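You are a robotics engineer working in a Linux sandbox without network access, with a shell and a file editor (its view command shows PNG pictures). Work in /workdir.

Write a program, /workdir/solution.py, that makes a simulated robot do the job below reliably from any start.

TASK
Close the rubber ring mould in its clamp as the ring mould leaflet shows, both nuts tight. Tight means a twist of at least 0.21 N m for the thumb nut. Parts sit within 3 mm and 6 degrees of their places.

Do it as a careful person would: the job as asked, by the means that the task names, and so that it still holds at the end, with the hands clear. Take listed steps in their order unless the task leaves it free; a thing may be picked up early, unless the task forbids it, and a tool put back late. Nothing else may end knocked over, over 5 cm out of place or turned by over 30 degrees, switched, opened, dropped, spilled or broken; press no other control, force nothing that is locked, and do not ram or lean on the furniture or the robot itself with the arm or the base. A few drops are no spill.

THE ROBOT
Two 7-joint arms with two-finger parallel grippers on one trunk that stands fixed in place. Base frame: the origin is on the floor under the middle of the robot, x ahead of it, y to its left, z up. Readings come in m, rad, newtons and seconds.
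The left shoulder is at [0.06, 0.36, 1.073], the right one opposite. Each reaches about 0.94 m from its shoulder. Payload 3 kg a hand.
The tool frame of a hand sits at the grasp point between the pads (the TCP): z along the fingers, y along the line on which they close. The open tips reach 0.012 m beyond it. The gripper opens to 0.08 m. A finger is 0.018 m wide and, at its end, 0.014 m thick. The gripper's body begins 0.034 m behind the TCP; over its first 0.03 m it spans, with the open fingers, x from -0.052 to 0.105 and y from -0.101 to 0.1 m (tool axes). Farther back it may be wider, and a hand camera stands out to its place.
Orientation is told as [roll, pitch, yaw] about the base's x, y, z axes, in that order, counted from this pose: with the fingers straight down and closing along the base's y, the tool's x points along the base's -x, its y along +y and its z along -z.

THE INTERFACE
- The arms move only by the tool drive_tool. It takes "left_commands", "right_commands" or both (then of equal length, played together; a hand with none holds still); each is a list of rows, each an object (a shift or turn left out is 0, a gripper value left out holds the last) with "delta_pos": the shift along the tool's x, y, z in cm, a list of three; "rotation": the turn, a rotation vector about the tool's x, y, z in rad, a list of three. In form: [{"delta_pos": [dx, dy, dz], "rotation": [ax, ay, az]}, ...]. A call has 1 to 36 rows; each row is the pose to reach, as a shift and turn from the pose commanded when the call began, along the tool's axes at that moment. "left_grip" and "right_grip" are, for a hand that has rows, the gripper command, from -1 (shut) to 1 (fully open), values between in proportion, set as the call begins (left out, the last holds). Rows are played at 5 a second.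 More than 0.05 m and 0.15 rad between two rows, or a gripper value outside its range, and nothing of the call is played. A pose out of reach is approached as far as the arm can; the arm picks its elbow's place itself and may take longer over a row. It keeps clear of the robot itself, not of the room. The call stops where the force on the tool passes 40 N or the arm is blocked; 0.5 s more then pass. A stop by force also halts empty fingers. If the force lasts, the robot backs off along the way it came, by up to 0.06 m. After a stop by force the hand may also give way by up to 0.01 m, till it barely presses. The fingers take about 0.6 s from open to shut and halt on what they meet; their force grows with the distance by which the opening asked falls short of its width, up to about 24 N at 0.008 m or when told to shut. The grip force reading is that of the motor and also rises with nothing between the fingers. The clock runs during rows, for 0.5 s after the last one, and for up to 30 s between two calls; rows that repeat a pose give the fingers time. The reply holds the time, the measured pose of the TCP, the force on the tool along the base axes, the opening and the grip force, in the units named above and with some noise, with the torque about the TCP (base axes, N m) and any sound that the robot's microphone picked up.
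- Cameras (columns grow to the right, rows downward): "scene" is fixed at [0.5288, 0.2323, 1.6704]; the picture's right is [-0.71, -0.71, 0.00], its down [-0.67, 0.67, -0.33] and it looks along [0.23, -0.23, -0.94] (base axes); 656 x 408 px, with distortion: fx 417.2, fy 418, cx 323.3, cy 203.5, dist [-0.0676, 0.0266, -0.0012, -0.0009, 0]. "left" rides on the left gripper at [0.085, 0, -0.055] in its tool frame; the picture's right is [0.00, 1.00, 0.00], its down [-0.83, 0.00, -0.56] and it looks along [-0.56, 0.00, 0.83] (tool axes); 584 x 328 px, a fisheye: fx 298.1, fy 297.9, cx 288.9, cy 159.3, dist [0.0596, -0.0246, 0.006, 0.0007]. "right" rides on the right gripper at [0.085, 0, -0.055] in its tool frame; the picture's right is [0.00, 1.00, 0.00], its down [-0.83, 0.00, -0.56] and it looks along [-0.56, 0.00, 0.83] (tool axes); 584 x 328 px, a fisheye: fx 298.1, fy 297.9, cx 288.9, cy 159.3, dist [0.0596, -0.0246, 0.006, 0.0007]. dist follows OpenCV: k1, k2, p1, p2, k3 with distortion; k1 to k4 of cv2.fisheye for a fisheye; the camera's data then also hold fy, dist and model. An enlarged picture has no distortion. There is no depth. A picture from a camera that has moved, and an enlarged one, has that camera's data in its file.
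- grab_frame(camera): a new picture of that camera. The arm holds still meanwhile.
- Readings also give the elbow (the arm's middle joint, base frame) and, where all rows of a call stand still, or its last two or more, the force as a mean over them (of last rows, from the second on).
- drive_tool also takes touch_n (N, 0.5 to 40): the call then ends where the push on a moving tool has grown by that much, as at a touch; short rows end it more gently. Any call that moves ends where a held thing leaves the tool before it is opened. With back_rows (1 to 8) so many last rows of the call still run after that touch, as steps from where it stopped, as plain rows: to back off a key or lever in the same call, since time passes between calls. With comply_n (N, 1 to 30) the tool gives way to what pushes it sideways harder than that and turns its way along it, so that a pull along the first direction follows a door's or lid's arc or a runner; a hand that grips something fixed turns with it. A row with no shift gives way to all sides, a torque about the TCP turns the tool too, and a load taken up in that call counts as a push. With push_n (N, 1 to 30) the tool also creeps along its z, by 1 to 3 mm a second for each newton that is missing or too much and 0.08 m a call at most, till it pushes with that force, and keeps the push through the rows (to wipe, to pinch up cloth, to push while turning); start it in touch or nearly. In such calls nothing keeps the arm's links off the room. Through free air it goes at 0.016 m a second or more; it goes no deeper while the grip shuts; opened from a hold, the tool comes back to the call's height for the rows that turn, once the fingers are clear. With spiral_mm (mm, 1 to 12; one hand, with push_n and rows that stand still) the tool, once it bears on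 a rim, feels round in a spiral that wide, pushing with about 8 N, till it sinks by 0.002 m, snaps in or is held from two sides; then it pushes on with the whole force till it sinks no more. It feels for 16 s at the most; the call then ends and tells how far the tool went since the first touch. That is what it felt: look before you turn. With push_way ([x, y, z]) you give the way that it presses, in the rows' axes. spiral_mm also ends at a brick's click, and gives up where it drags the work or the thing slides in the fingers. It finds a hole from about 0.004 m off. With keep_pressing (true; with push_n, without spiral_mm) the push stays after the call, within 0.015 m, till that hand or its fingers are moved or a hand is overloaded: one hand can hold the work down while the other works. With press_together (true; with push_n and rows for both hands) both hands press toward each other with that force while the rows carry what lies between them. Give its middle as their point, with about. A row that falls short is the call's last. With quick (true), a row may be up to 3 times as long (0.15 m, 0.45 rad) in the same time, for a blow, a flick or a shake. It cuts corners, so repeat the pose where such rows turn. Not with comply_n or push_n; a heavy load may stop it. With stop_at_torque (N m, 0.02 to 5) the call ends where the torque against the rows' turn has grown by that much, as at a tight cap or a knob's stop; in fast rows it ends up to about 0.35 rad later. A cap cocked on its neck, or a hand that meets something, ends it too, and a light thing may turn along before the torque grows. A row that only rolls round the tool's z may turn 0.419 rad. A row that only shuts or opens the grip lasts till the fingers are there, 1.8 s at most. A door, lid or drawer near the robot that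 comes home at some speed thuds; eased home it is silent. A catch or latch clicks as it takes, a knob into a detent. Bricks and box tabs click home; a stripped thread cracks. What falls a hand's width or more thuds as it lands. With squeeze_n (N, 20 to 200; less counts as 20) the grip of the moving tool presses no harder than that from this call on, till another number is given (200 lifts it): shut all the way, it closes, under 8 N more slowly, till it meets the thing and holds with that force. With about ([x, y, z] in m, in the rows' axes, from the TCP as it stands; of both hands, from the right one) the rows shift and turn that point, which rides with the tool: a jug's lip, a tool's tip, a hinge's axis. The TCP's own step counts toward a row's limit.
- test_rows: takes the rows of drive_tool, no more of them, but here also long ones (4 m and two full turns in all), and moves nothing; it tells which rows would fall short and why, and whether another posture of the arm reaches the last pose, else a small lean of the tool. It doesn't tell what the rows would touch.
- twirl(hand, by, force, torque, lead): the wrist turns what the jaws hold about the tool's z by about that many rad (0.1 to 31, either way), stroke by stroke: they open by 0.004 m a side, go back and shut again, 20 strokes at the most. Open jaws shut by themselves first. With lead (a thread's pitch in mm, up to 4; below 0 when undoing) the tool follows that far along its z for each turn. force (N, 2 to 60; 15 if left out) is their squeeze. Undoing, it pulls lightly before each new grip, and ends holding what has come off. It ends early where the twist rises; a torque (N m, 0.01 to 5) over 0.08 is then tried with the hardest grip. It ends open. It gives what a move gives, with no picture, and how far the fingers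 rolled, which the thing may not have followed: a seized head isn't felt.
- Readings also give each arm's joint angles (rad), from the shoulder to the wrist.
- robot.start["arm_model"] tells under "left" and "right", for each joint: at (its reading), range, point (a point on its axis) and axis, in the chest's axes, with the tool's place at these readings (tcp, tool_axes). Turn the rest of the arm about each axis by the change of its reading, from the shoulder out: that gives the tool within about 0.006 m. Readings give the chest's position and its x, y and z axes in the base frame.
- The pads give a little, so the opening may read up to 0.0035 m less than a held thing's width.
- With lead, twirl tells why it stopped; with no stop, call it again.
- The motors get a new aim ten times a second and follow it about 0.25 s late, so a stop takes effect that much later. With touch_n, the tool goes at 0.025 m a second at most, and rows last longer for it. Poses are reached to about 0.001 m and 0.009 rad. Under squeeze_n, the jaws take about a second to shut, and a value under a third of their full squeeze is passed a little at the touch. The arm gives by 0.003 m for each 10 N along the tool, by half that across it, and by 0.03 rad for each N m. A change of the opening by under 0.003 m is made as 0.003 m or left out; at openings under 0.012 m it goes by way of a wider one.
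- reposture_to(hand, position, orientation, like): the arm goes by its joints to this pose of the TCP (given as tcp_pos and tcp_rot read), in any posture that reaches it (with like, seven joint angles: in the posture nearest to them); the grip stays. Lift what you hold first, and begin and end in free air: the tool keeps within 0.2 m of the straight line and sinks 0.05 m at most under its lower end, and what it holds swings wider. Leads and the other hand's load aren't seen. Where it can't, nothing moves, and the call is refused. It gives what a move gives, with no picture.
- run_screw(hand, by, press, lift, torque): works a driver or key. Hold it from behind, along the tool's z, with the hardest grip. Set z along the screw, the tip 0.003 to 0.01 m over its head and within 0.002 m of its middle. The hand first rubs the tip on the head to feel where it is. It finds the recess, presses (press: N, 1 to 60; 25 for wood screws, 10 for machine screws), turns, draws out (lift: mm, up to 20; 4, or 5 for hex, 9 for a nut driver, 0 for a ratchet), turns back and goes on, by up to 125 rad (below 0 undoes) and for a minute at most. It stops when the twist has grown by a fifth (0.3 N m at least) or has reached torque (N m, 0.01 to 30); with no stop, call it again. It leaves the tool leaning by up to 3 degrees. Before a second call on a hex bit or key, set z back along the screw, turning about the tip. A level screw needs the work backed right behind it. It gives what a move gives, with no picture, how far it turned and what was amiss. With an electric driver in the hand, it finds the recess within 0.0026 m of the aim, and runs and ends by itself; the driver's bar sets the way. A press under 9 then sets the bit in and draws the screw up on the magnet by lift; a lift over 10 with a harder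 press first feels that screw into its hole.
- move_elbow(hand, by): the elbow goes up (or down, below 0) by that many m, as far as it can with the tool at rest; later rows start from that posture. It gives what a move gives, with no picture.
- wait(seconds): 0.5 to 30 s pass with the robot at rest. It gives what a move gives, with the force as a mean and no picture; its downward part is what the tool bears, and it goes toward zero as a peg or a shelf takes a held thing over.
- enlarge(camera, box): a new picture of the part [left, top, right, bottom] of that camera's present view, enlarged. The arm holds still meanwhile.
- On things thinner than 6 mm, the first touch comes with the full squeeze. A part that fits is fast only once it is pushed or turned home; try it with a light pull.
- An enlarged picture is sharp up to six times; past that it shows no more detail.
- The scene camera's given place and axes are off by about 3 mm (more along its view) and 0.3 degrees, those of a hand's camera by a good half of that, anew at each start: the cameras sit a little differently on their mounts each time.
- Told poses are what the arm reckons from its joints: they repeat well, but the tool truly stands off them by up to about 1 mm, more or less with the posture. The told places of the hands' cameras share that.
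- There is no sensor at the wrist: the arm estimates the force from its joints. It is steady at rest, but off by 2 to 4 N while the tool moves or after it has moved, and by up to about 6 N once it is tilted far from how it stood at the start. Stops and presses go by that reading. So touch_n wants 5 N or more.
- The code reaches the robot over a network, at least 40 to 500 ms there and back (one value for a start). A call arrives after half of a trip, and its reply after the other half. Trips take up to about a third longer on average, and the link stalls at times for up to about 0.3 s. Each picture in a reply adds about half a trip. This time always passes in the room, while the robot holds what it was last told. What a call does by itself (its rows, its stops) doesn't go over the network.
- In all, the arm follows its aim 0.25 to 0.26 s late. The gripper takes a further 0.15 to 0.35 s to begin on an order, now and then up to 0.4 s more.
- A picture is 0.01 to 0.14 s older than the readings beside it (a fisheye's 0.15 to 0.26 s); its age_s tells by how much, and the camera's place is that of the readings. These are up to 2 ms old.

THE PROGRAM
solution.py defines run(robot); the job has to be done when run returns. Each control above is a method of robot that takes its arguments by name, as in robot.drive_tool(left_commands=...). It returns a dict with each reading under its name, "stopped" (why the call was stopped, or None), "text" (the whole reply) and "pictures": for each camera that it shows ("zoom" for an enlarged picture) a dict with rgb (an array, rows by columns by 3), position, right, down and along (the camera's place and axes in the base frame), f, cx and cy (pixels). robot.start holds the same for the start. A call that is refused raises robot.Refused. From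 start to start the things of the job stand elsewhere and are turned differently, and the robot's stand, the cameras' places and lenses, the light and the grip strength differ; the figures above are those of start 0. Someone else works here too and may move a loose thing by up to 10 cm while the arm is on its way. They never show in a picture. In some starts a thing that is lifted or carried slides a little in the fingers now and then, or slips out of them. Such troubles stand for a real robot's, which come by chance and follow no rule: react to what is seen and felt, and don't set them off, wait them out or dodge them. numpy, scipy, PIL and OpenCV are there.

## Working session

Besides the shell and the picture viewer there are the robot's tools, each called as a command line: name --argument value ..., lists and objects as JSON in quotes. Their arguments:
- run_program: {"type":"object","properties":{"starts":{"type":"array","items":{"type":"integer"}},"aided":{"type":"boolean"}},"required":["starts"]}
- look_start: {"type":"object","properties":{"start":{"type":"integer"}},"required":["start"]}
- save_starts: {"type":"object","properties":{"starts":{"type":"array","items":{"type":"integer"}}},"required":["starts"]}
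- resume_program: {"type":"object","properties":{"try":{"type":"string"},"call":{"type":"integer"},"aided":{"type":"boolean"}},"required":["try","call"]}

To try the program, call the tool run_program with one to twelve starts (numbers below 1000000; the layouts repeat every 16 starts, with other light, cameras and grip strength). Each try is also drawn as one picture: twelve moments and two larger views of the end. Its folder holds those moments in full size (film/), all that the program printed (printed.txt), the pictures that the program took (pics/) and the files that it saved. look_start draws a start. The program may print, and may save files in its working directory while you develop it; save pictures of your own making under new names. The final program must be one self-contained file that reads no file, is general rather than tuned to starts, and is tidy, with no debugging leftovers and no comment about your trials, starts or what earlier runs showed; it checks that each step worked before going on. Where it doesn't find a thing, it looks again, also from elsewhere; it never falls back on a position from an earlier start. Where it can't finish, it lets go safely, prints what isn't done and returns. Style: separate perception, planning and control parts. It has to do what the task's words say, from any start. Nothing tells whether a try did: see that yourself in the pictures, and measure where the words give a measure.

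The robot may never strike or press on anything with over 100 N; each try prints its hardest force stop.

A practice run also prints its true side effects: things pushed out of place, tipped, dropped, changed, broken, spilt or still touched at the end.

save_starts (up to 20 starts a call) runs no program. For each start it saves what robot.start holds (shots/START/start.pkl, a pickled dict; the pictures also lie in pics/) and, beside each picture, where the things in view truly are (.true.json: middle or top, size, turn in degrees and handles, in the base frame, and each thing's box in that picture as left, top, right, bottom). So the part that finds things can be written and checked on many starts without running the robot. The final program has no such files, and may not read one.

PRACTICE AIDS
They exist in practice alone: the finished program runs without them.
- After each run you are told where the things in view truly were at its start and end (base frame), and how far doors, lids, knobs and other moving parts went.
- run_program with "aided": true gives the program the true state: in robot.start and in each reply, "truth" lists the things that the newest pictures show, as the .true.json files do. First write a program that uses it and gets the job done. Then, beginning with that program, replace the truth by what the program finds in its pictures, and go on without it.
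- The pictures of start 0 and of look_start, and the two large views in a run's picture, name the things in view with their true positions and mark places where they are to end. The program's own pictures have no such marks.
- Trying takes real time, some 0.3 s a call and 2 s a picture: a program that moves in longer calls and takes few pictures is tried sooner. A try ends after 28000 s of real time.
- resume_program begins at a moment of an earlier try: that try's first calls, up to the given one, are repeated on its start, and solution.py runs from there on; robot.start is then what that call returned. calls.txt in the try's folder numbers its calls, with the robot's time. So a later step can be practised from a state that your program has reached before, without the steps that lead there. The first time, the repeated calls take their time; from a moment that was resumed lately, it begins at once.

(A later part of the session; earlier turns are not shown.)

```bash
cd /workdir; cat src/47_plan.py
```

```text
FINGER_GAP = 4 * MM
HOVER = 45 * MM
TIP_HEIGHTS = {CLAMP: 13.5 * MM, YELLOW: 6 * MM, PINK: 2.5 * MM, PLATE: 2 * MM, STOUT: 10 * MM, SLIM: 10 * MM,
               NUT: 4 * MM, BUSH: 21 * MM}
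GRIP_OFFSETS = {CLAMP: (9 * MM,), YELLOW: (0.0, 6 * MM, -6 * MM), PINK: (0.0, 6 * MM, -6 * MM), PLATE: (0.0, 6 * MM, -6 * MM)}
TILTS = (0.0, -0.2, 0.2, -0.35, 0.35, -0.5, -0.65)
TIPPING_TILTS = ((-0.87, 0.51), (0.51, -0.87))
RIGHT_ANGLE_TILTS = ((0.51, 0.51 - np.pi / 2),)
STEADY_TILTS = tuple(zip(TILTS, TILTS))
DRAG_HEIGHTS = (2 * MM, BASE_TOP + 2 * MM, RIB_TOP + 2 * MM)


@lru_cache
def hand_skin(opening):
    """Points on the hand in the tool's frame; all but the fingers are drawn a little too large."""
    fingers = [solid.skin(5 * MM) for solid in hand_solids(opening) if all(solid is not part for part in HAND_BODY)]
    return np.concatenate(fingers + [solid.grown(3 * MM).skin(9 * MM) for solid in HAND_BODY + [HAND_CAMERA]])


class Terrain:
    """The height of all that stands on the table, widened by a tight, a fair and a wide margin."""

    def __init__(self, scene, without=()):
        heights = np.zeros(Grid.SHAPE, np.float32)
        skins = [transform(pose, solid.skin(1.0)) for solids, pose in scene.bodies(without) for solid in solids]
        for skin in sorted(skins, key=lambda points: points[:, 2].max()):
            Grid.paint(heights, skin, float(skin[:, 2].max() - scene.table))
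        self.heights, self.table = np.maximum(heights, scene.clutter), scene.table
        self.room = Grid.depth_inside((self.heights == 0) & scene.bare)
        sunk = np.where(self.heights > 0, self.heights, np.float32(-3 * MM))
        self.levels = [cv2.dilate(sunk, cv2.getStructuringElement(cv2.MORPH_ELLIPSE, (size, size))) for size in (3, 7, 13)]

    def clearances(self, points):
        cells = Grid.cells(points)
        return np.array([(points[:, 2] - level[cells]).min() for level in self.levels]) - self.table

    def engulfs(self, points):
        return bool((points[..., 2] < self.table + self.heights[Grid.cells(points)]).any())

    def room_around(self, shape, pose):
        """How wide a strip of bare table would lie around the part at this pose."""
        return float(self.room[Grid.cells(transform(pose, shape.footprint))].min())


def pose_cost(reach, terrain, tool, skin):
    """Low for an upright pose well within reach and clear of everything, infinite for one that cannot be taken."""
    slack, roll_slack, lean = reach.slack(tool), reach.roll_slack(tool), np.pi - lean_of(tool)
    if slack < 0 or roll_slack < 0 or (lean > 0.7 and reach.bend(tool) < 0.45):
        return np.inf
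    touching = terrain.clearances(transform(tool, skin)) < 0.5 * MM
    if touching[0]:
        return np.inf
    strain = 10 * max(0.0, 0.05 - slack) + 200 * max(0.0, 0.012 - slack) + 0.5 * max(0.0, 1 - roll_slack)
    return 1.5 * touching[1] + 0.5 * touching[2] + strain + lean


def route(reach, terrain, start, roll, goal, skin, step):
    """Poses that rise as far as needed, cross over all things, and come down on the goal."""
    for level in np.arange(min(start[2, 3], goal[2, 3]), terrain.table + 0.36, 10 * MM):
        first, last = (raised(pose, max(0.0, level - pose[2, 3])) for pose in (start, goal))
        if all(terrain.clearances(transform(pose, skin))[2] > 10 * MM for pose in [first] + reach.path(first, roll, last, 12 * MM, 0.1)):
            corners = [start, first, last, goal]
            return [pose for a, b in zip(corners, corners[1:]) if not np.allclose(a, b) for pose in reach.path(a, roll, b, step)]
    return reach.path(start, roll, goal, step)


def sweep(start, end, step=4 * MM, turn_step=0.05):
    """Flat poses, in small steps, along which a thing slides from start to end."""
    shift, turn = end[:3, 3] - start[:3, 3], wrapped(yaw_of(end) - yaw_of(start))
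    count = int(max(np.linalg.norm(shift) / step, abs(turn) / turn_step)) + 1
    return [shifted(start, share * shift) @ flat_pose(yaw=share * turn) for share in np.linspace(0, 1, count + 1)[1:]]


@dataclass
class Place:
    """Where a part is to go: a pose on a host, or on the table. It may first catch as high as entry above it.

    It may be let go as high as loose_fit, to settle by its weight, or as high as push_fit, to be pressed in from above.
    """

    offset: np.ndarray
    host: Thing = None
    entry: float = 0.0
    loose_fit: float = 0.0
    push_fit: float = 0.0

    @property
    def pose(self):
        return self.offset if self.host is None else self.host.pose @ self.offset


@dataclass
class Move:
    """One pick and place, or a slide along the table; grip is the tool's pose in the part's frame."""

    side: str
    thing: Thing
    grip: np.ndarray
    place: Place
    cost: float
    slides: bool = False

    @property
    def shape(self):
        return as_gripped(self.thing.shape, self.grip)

    @property
    def tools(self):
        return [self.thing.pose @ self.grip, self.place.pose @ self.grip]


@dataclass
class Drag:
    """The fingertips are set down behind a thing, at the tool pose start, and draw it along the table by shift."""

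    side: str
    thing: Thing
    start: np.ndarray
    opening: float
    shift: np.ndarray
    cost: float

    @property
    def tools(self):
        return [self.start]


@dataclass
class Turn:
    """A part's turn in the job as foreseen: its place, what will stand around then, and the move that does it."""

    thing: Thing
    place: Place
    terrain: Terrain
    move: Move


def assembly_steps(scene):
    """The parts and their places, in the leaflet's order."""
    sunk = HALF_HEIGHT - BORE_DEPTH
    return [(scene.yellow, Place(flat_pose(z=BASE_TOP), scene.clamp, RIB_TOP - BASE_TOP)),
            (scene.stout, Place(flat_pose(*STOUT_BORE, sunk), scene.yellow, BORE_DEPTH)),
            (scene.slim, Place(flat_pose(*SLIM_BORE, sunk), scene.yellow, BORE_DEPTH)),
            (scene.pink, Place(flat_pose(z=HALF_HEIGHT), scene.yellow, STOUT.height - BORE_DEPTH)),
            (scene.plate, Place(flat_pose(z=PLATE_TOP - PLATE_HEIGHT), scene.clamp, STUD_TOP - PLATE_TOP + PLATE_HEIGHT, loose_fit=20 * MM)),
            *[(nut, Place(flat_pose(*stud, THREAD_START), scene.clamp, STUD_TOP - THREAD_START)) for nut, stud in zip(scene.nuts, STUDS)],
            (scene.bush, Place(flat_pose(*SPRUE, HALF_HEIGHT + PLATE_HEIGHT - STEM_LENGTH), scene.pink, STEM_LENGTH, push_fit=9 * MM))]


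def tool_height(tips, tilt):
    """How high the TCP is when the lowest corner of the tilted fingers is at the height tips."""
    return tips + FINGER_TIP * np.cos(tilt) + 9.5 * MM * abs(np.sin(tilt))


def grip_pose(shape, yaw, tilt=0.0, offset=0.0):
    return flat_pose(yaw=yaw) @ make_pose((-offset, 0, tool_height(TIP_HEIGHTS[shape], tilt)), tool_axes(0.0, tilt))


def pressing_pose(axes, point):
    """The tool pose with these axes at which the lowest part of the shut fingertips lies on the point."""
    lowest = np.array([9 * MM * np.clip(-10 * axes[2, 0], -1, 1), 0.0, FINGER_TIP])
    return make_pose(point - axes @ lowest, axes)


def as_gripped(shape, grip):
    """The shape with the width that it has between the fingers: a toppled part may be taken by its ends."""
    span = np.ptp(corners_of((shape.solids, inverse(grip)))[:, 1])
    return replace(shape, width=span, soft=False) if span > shape.width + 2 * MM and shape is not CLAMP else shape


def opening_for(shape):
    return min(shape.width + 2 * FINGER_GAP, FULL_OPENING)


def grip_yaws(shape):
    if shape.is_round:
        return ALL_YAWS
    return ALL_YAWS[1::2] if shape is NUT else (0.0, np.pi)


def righting_tilts(thing):
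    """The tool's tilts before and after it tips a toppled part; onto a narrow foot it has to be a full quarter turn."""
    onto_narrow_foot = thing.shape is BUSH if thing.lies else thing.shape.soft
    return RIGHT_ANGLE_TILTS if onto_narrow_foot else TIPPING_TILTS


def holds_on(thing, tipping):
    """Where the fingers may take a part however it lies: (cost, heading, point of its underside).

    To be tipped it is taken near the end that is to come up; only to be carried, also farther in or by both its ends.
    """
    shape, axis = thing.shape, thing.pose[:3, 2]
    middle, lying = thing.middle, thing.lies
    upward, depth = (unit(UP - axis[2] * axis), shape.width / 2) if lying else (np.sign(axis[2]) * axis, shape.height / 2)
    if not lying and shape.period < np.pi:
        turns, insets = grip_yaws(shape), (4.5 * MM,)
    elif tipping:
        turns, insets = (0.0,) if lying and not shape.reversible else (0.0, np.pi), (4.5 * MM,)
    else:
        turns, insets = np.arange(4) * np.pi / 2, (shape.width / 2, 12 * MM, 4.5 * MM)
    for turn, inset in itertools.product(turns, insets):
        heading = thing.heading + turn
        ahead = unit(np.cross(rotation(UP * heading)[:, 1], upward))
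        outward = ((corners_of((shape.solids, thing.pose)) - middle) @ ahead).max() - inset
        yield 60 * abs(inset - insets[0]), heading, middle + outward * ahead - depth * upward


def dragging_tools(skin):
    """Ways to set the fingers down behind a part that is to go against the x of its skin's frame: (cost, tool, opening).

    They stand apart, side by side, or, less steadily, shut and turned any way.
    """
    rear = skin[skin[:, 0] > skin[:, 0].max() - 5 * MM]
    spread = round(float(np.clip(np.ptp(skin[:, 1]) - 21 * MM, 0.0, 0.06)), 3)
    stances = [(0.0, yaw, spread, 0.0) for yaw in (0.0, np.pi)]
    stances += [(1.5 + 2 * abs(np.sin(2 * yaw)) + 200 * abs(aside), yaw, 0.0, aside)
                for yaw in ALL_YAWS[::2] for aside in {0.0, spread / 4, -spread / 4}]
    for (awkward, yaw, opening, aside), tilt, tips in itertools.product(stances, (*TILTS, 0.5), DRAG_HEIGHTS):
        axes = tool_axes(yaw, tilt)
        tool = make_pose((0, aside, tool_height(tips, tilt)) - FINGER_TIP * axes[:, 2] * (1, 1, 0), axes)
        hand = transform(tool, hand_skin(opening))
        front = hand[hand[:, 2] < rear[:, 2].max() + 2 * MM, 0].min(initial=0.0)
        if front > -25 * MM and tips + 4 * MM < rear[np.abs(rear[:, 1] - aside) < opening / 2 + 7 * MM, 2].max(initial=0.0):
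            yield awkward + 2 * abs(tilt) + 20 * tips, flat_pose(rear[:, 0].max() + FINGER_GAP - front) @ tool, opening


def cheapest(moves, among=None):
    """The cheapest of the first so many moves that are possible, or None."""
    possible = (move for move in moves if np.isfinite(move.cost))
    return min(itertools.islice(possible, among), key=lambda move: move.cost, default=None)


class Planner:
    """Chooses hands, grips, free spots and viewpoints."""

    def __init__(self, scene, reaches):
        self.scene, self.reaches = scene, reaches
        self.failures = []

    def note_failure(self, side, tools):
        """Remember tool poses at which something went wrong, so that other ways are preferred."""
        self.failures += [(side, tool) for tool in tools]

    def cost(self, side, terrain, tool, opening):
        failed = sum(other == side and is_near(tool, pose, 5 * MM, 0.15) for other, pose in self.failures)
        return pose_cost(self.reaches[side], terrain, tool, hand_skin(opening)) + 0.6 * failed

    def handiest(self, tools, terrain, opening, aim, favoured=None):
        """The hand and the tool pose that cost least, earlier poses being preferred."""
        options = [(self.cost(side, terrain, tool, opening) + 0.005 * rank + 0.15 * (side != favoured), side, rank)
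                   for rank, tool in enumerate(tools) for side in self.reaches]
        cost, side, rank = min(options, default=(np.inf, None, None))
        if not np.isfinite(cost):
            raise Trouble(f"{aim} is out of reach")
        return side, tools[rank]

    def grip_costs(self, side, terrain, shape, pose, yaws, tilt, offset):
        costs = {yaw: self.cost(side, terrain, pose @ grip_pose(shape, yaw, tilt, offset), opening_for(shape)) for yaw in yaws}
        return {yaw: cost for yaw, cost in costs.items() if np.isfinite(cost)}

    def move_to(self, thing, place, terrain):
        """The best single pick and place that takes the thing there, or None."""
        shape = thing.shape
        any_turn = shape.period < np.pi
        tilts = TILTS[:1] if shape is NUT and place.host else TILTS
        best = None
        for tilt, offset, side in itertools.product(tilts, GRIP_OFFSETS.get(shape, (0.0,)), self.reaches):
            base = (6 if any_turn else 12) * abs(tilt) + 50 * abs(offset)
            if best and base >= best.cost:
                continue
            picks = self.grip_costs(side, terrain, shape, thing.pose, grip_yaws(shape), tilt, offset)
            puts = picks and self.grip_costs(side, terrain, shape, place.pose, ALL_YAWS if any_turn else (0.0, np.pi), tilt, offset)
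            for (pick_yaw, pick_cost), (put_yaw, put_cost) in itertools.product(picks.items(), puts.items()):
                if any_turn or abs(wrapped(put_yaw - pick_yaw, shape.period)) < 0.01:
                    turn = abs(wrapped(yaw_of(place.pose) + put_yaw - yaw_of(thing.pose) - pick_yaw))
                    cost = base + pick_cost + put_cost + 0.1 * turn
                    if best is None or cost < best.cost:
                        turned = replace(place, offset=place.offset @ flat_pose(yaw=put_yaw - pick_yaw))
                        best = Move(side, thing, grip_pose(shape, pick_yaw, tilt, offset), turned, cost)
        return best

    def foresee(self):
        """Play the rest of the job through; returns each remaining part's turn."""
        turns = []
        with self.scene.supposing():
            for thing, place in assembly_steps(self.scene):
                if thing not in self.scene.mounted:
                    terrain = Terrain(self.scene, [thing])
                    fixed = replace(place, host=Thing(place.host.shape, place.host.pose))
                    turns.append(Turn(thing, fixed, terrain, self.move_to(thing, place, terrain) if thing.stands else None))
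                    thing.pose = place.pose
                    self.scene.mounted.append(thing)
        return turns

    def onward_cost(self, turn, pose):
        """How hard it is to go on with the part from this pose: to its place or, if it has toppled, a quarter turn up."""
        thing = Thing(turn.thing.shape, pose)
        if thing.stands:
            thing.pose = flat_pose(*pose[:2, 3], self.scene.table, yaw_of(pose))
            return move.cost if (move := self.move_to(thing, turn.place, turn.terrain)) else np.inf
        return grips[0][0] if (grips := self.free_grips(thing, turn.terrain, righting_tilts(thing))) else np.inf

    def pick_cost(self, thing, terrain):
        """How hard it is to pick the part up at all."""
        if thing.stands:
            return move.cost if (move := self.move_to(thing, Place(thing.pose), terrain)) else np.inf
        return grips[0][0] if (grips := self.free_grips(thing, terrain, STEADY_TILTS)) else np.inf

    def free_spots(self, thing, terrain, turns, wanted):
< truncated lines 310-315 >
...        for turn in turns:
                    pose = flat_pose(*position, yaw_of(thing.pose) + turn)
                    room = terrain.room_around(thing.shape, pose)
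                    if room > 12 * MM:
                        spots.append((15 * np.hypot(*shift) + 0.5 * abs(turn) + 50 * max(0.0, 0.03 - room), turn, pose))
        given = []
        for cost, turn, pose in sorted(spots, key=lambda spot: spot[0]):
            if all(turn != other or np.linalg.norm(pose[:3, 3] - near) > 0.025 for other, near in given) and wanted(pose):
                given.append((turn, pose[:3, 3]))
                yield cost, pose

    def best_spot_move(self, thing, turns, wanted, cost_after):
        """The best of the first few moves of the thing to a free spot that let the job go on, or None."""
        terrain = Terrain(self.scene, self.scene.carried_with(thing))
        moves = []
        if self.move_to(thing, Place(thing.pose), terrain):
            for cost, pose in itertools.islice(self.free_spots(thing, terrain, turns, wanted), 300):
                move = self.move_to(thing, Place(pose), terrain)
                if move and np.isfinite(total := cost + move.cost + cost_after(move)):
                    moves.append(replace(move, cost=total))
                if len(moves) == 14:
                    break
        return cheapest(moves)

    def upright_slacks(self, position):
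        tool = make_pose(position + UP * 16 * MM, FINGERS_DOWN)
        return np.array([reach.slack(tool) for reach in self.reaches.values()])

    def move_aside(self, turn, wanted=lambda position: True):
        """A move to a free spot from which the part can go straight to its place in its turn, or None."""
        def suits(pose):
            return wanted(pose[:3, 3]) and (self.upright_slacks(pose[:3, 3])[able] > 0.02).any()

        able = self.upright_slacks(turn.place.pose[:3, 3]) > 0
        turns = (0.0,) if turn.thing.shape.period < np.pi else np.arange(-3, 5) * np.pi / 4
        return self.best_spot_move(turn.thing, turns, suits, lambda move: self.onward_cost(turn, move.place.pose))

    def drag_ends(self, turn, terrain, solid_ground, flat, way):
        """Shifts along the way that leave the part, lying flat, where it can be gripped, each with the cost of going on."""
        shape = turn.thing.shape
        core = transform(turn.thing.pose, shape.padded(-3.5 * MM)[0].skin(4 * MM))
        shoved = False
        for shift in np.outer(np.arange(10, 200, 10) * MM, way):
            if solid_ground.engulfs(core + 1.1 * shift):
                return
            shoved |= terrain.engulfs(core + shift)
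            if (room := terrain.room_around(shape, end := shifted(flat, shift))) > 6 * MM:
                onward = min(self.onward_cost(turn, end), 4 + self.pick_cost(Thing(shape, end), terrain))
                yield onward + 20 * np.linalg.norm(shift) + 50 * max(0.0, 0.02 - room) + 8 * shoved, shift

    def drags_by(self, thing, terrain, frame, onward, shift):
        """Drags of the thing by a shift against the frame's x, the handiest first."""
        skin = transform(inverse(frame) @ thing.pose, np.concatenate([solid.skin(4 * MM) for solid in thing.shape.solids]))
        stages = np.linspace(0, 1.1, int(np.linalg.norm(shift) / (8 * MM)) + 2)[:, None] * shift
        for (awkward, tool, opening), side in itertools.product(sorted(dragging_tools(skin), key=lambda way: way[0]), self.reaches):
            costs = list(itertools.takewhile(np.isfinite, (self.cost(side, terrain, shifted(frame @ tool, stage), opening) for stage in stages)))
            if len(costs) == len(stages):
                yield Drag(side, thing, frame @ tool, opening, shift, onward + awkward + max(costs))

    def drag_clear(self, turn):
        """A drag that brings a part out to where it can be gripped, and off whatever it leans on; or None.

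        Small parts may be shoved along if there is no other way.
        """
        thing, drags = turn.thing, []
        small = [part for part in self.scene.loose if part.shape.width <= NUT.width]
        terrain, solid_ground = Terrain(self.scene, [thing]), Terrain(self.scene, [thing, *small])
        flat = flat_pose(*thing.middle[:2], self.scene.table, thing.heading)
        for frame in (flat @ flat_pose(yaw=yaw) for yaw in ALL_YAWS[::3 if thing in small else 6]):
            ends = [end for end in self.drag_ends(turn, terrain, solid_ground, flat, -frame[:3, 0]) if np.isfinite(end[0])]
            for onward, shift in ends[:1] + sorted(ends[1:], key=lambda end: end[0])[:1]:
                drags += itertools.islice(self.drags_by(thing, terrain, frame, onward, shift), 20)
        return cheapest(drags)

    def free_grips(self, thing, terrain, tilts):
        """Grips on a part however it lies, with the first of two tilts; the best first: (cost, side, grip, later tilt)."""
        top, grips = corners_of((thing.shape.solids, thing.pose))[:, 2].max(), []
        for (awkward, heading, spot), (tilt, later), turn in itertools.product(holds_on(thing, tilts is not STEADY_TILTS), tilts, (0.0, np.pi)):
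            height = max(max(spot[2], self.scene.table) + tool_height(2 * MM, tilt), top - 20 * MM)
            tool = make_pose((*spot[:2], height), tool_axes(heading + turn, tilt))
            gripped = as_gripped(thing.shape, grip := inverse(thing.pose) @ tool)
            if (tilt == later or (tilt > later) == (turn > 0)) and gripped.width < FULL_OPENING - FINGER_GAP:
                grips += [(awkward + self.cost(side, terrain, tool, opening_for(gripped)), side, grip, later) for side in self.reaches]
        return sorted((grip for grip in grips if np.isfinite(grip[0])), key=lambda grip: grip[0])

    def free_moves(self, thing, terrain, tilts):
        """Moves of a part, however it lies, to roomy spots, with the tool going from the first of two tilts to the second."""
        grips = self.free_grips(thing, terrain, tilts)[:3]
        spots = self.free_spots(thing, terrain, (0.0,), lambda pose: terrain.room_around(thing.shape, pose) > 25 * MM
                                and self.upright_slacks(pose[:3, 3]).max() > 0.05) if grips else ()
        for (spot_cost, spot), (grip_cost, side, grip, tilt) in itertools.product(itertools.islice(spots, 40), grips):
            opening, load = opening_for(as_gripped(thing.shape, grip)), corners_of((thing.shape.solids, inverse(grip)))
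            crowding = 25 * max(0.0, 0.17 - np.linalg.norm(spot[:2, 3] - self.scene.clamp.position[:2]))
            for yaw in ALL_YAWS:
                tool = make_pose(spot[:3, 3], tool_axes(yaw, tilt))
                tool = raised(tool, max(self.scene.table - transform(tool, load)[:, 2].min(), tool_height(1.5 * MM, tilt)))
                if terrain.room[Grid.cells(transform(tool, load))].min() > 10 * MM:
                    cost = 0.3 * spot_cost + grip_cost + crowding + self.cost(side, terrain, tool, opening)
                    yield Move(side, thing, grip, Place(tool @ inverse(grip)), cost)

    def carry_clear(self, turn):
        """A move by any grip that brings a part out to where the job can go on with it, or None."""
        moves = (replace(move, cost=move.cost + self.onward_cost(turn, move.place.pose))
                 for move in self.free_moves(turn.thing, turn.terrain, STEADY_TILTS) if np.isfinite(move.cost))
        return cheapest(moves, among=60)

    def neighbour_aside(self, thing, turns):
        """A move that takes the nearest loose part away from the thing, or None."""
        near = [turn for turn in turns if turn.thing.stands and thing.gap_to(turn.thing.position) < 0.05]
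        moves = (self.move_aside(turn, lambda position: thing.gap_to(position) > 0.1)
                 for turn in sorted(near, key=lambda turn: thing.gap_to(turn.thing.position)))
        return next(filter(None, moves), None)

    def rescues(self, turn, later_turns):
        """Ways, the best first, to go on with a part that has toppled or is hemmed in; None for each that is not open."""
        thing = turn.thing
        if thing.shape is not PLATE:
            yield None if thing.stands else cheapest(self.free_moves(thing, turn.terrain, righting_tilts(thing)))
            yield self.carry_clear(turn)
        yield self.neighbour_aside(thing, later_turns)
        yield self.drag_clear(turn)
        yield self.clamp_out_of_way(thing)

    def stands_in_another(self, thing):
        return any(other.pose is not None and other.shape.width > thing.shape.width and other.gap_to(thing.position) < 0
                   for other in self.scene.loose)

    def studs_workable(self, pose, margin):
        """Whether an upright tool reaches both studs and can turn right round on them."""
        sweep = np.concatenate([transform(grip_pose(NUT, yaw), hand_skin(0.04))[::3] for yaw in ALL_YAWS])
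        seats = [transform(pose, (*stud, PLATE_TOP)) for stud in STUDS]
        return (all(self.upright_slacks(seat).max() > margin for seat in seats)
                and all((sweep[:, 2] + PLATE_TOP - self.scene.clutter[Grid.cells(sweep + seat)]).min() > 3 * margin for seat in seats))

    def nut_grip(self, nut, favoured):
        """The hand and its upright pose for turning a nut on its stud."""
        terrain, pose = Terrain(self.scene, [nut]), flat_pose(*nut.position, yaw_of(nut.pose))
        inward = heading_of(self.scene.clamp.position - nut.position) - yaw_of(pose)
        options = [(cost + 0.3 * (side != favoured) + 0.2 * abs(wrapped(yaw - inward)), side, yaw) for side in self.reaches
                   for yaw, cost in self.grip_costs(side, terrain, NUT, pose, grip_yaws(NUT), 0.0, 0.0).items()]
        if not options:
            raise Trouble("a nut is out of reach")
        _, side, yaw = min(options)
        return side, pose @ grip_pose(NUT, yaw)

    def wringing_stroke(self, side, nut):
        """The pose at a nut from which the hand can roll farthest clockwise, up to half a turn, and that angle."""
        reach, pose = self.reaches[side], flat_pose(*nut.position)
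        costs = self.grip_costs(side, Terrain(self.scene, [nut]), NUT, pose, ALL_YAWS, 0.0, 0.0)
        yaws = sorted(ALL_YAWS, key=lambda yaw: -reach.roll(pose @ grip_pose(NUT, yaw)))
        half_turns = [yaws[first:first + len(yaws) // 2 + 1] for first in range(len(yaws))]
        strokes = [list(itertools.takewhile(lambda yaw: yaw in costs, half_turn)) for half_turn in half_turns]
        best = max(strokes, key=lambda stroke: (len(stroke), -sum(costs[yaw] for yaw in stroke)))
        if len(best) <= len(yaws) // 4:
            raise Trouble("there is no room to turn a nut")
        return pose @ grip_pose(NUT, best[0]), ALL_YAWS[len(best) - 1]

    def push_at(self, thing, spot, favoured):
        """A hand, and its most upright pose with the shut fingertips on a spot of a mounted part."""
        tools = [pressing_pose(tool_axes(yaw, tilt), spot) for tilt in TILTS for yaw in ALL_YAWS]
        return self.handiest(tools, Terrain(self.scene, [thing]), 0.0, f"the {thing.name}", favoured)

    def job_cost(self, clamp_move):
        with self.scene.supposing():
            self.scene.move_stack(clamp_move.place.pose)
            return sum(min(turn.move.cost, 8.0) if turn.move else 8.0 for turn in self.foresee())

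    def best_clamp_move(self, cost_after):
        """The clamp is heavy for the fingers: it is slid if there is a free way, with little turning, and only otherwise lifted."""
        clamp, terrain = self.scene.clamp, Terrain(self.scene, self.scene.stack)

        def has_free_way(end):
            return all(terrain.room_around(CLAMP, pose) > 3 * MM for pose in sweep(clamp.pose, end)[2:])

        def sliding_cost(move):
            tools = (pose @ move.grip for pose in sweep(clamp.pose, move.place.pose))
            free = has_free_way(move.place.pose) and all(np.isfinite(self.cost(move.side, terrain, tool, CLAMP.width)) for tool in tools)
            return cost_after(move) + 8 * abs(wrapped(yaw_of(move.place.pose) - yaw_of(clamp.pose))) if free else np.inf

        for margin in (16 * MM, 10 * MM):
            slides = [self.best_spot_move(clamp, {turn, -turn}, lambda pose: self.studs_workable(pose, margin) and has_free_way(pose), sliding_cost)
                      for turn in (0.0, 0.45, 0.9, 1.35)]
            if any(slides):
                return replace(min(filter(None, slides), key=lambda move: move.cost), slides=True)
        return self.best_spot_move(clamp, np.arange(-3, 4) * 0.45, lambda pose: self.studs_workable(pose, 13 * MM), cost_after)

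    def clamp_out_of_way(self, thing):
        """A move of the clamp that lets a hand get at a part beside it, or None."""
        def cost_after(move):
            with self.scene.supposing():
                self.scene.move_stack(move.place.pose)
                return 2 * self.pick_cost(thing, Terrain(self.scene, [thing]))

        now, without = (self.pick_cost(thing, Terrain(self.scene, [thing, *absent])) for absent in ((), self.scene.stack))
        hemmed_in = np.isinf(now) and np.isfinite(without) and self.scene.clamp.gap_to(thing.position) > 0
        return self.best_clamp_move(cost_after) if hemmed_in else None

    def clamp_move(self):
        """A move of the clamp to where its nuts can be turned; None if it stands so already."""
        if self.studs_workable(self.scene.clamp.pose, (2 if self.scene.mounted else 7) * MM):
            return None
        move = self.best_clamp_move(self.job_cost)
        if move is None and not self.studs_workable(self.scene.clamp.pose, 0.0):
            raise Trouble("there is no spot at which the clamp's nuts can be turned")
        return move

    def next_move(self):
        """What to do next: make room for a part that could not be taken in its turn, or else mount the next one."""
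        turns = self.foresee()
        for turn in turns:
            if turn.thing.stands and (turn.move is None or self.stands_in_another(turn.thing)):
                move = self.move_aside(turn) or (self.drag_clear(turn) if turn.thing.shape is PLATE else None)
                if move:
                    return move
        thing = turns[0].thing
        if thing.pose is None:
            raise Trouble(f"the {thing.name} was not found")
        move = turns[0].move or next(filter(None, self.rescues(turns[0], turns[1:])), None)
        if move is None:
            raise Trouble(f"the {thing.name} cannot be brought to its place")
        return move

    def bare_spot(self):
        """A hand, and its pose with the fingertips on bare table near the clamp."""
        terrain = Terrain(self.scene)
        spots = [Grid.place(cell) for cell in 10 * np.argwhere(terrain.room[::10, ::10] > 30 * MM)]
        spots = sorted(spots, key=lambda spot: np.linalg.norm(spot - self.scene.clamp.position[:2]))[:150]
        tools = [flat_pose(*spot, self.scene.table + FINGER_TIP) @ make_pose(axes=FINGERS_DOWN) for spot in spots]
        return self.handiest(tools, terrain, 0.02, "the bare table")
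```

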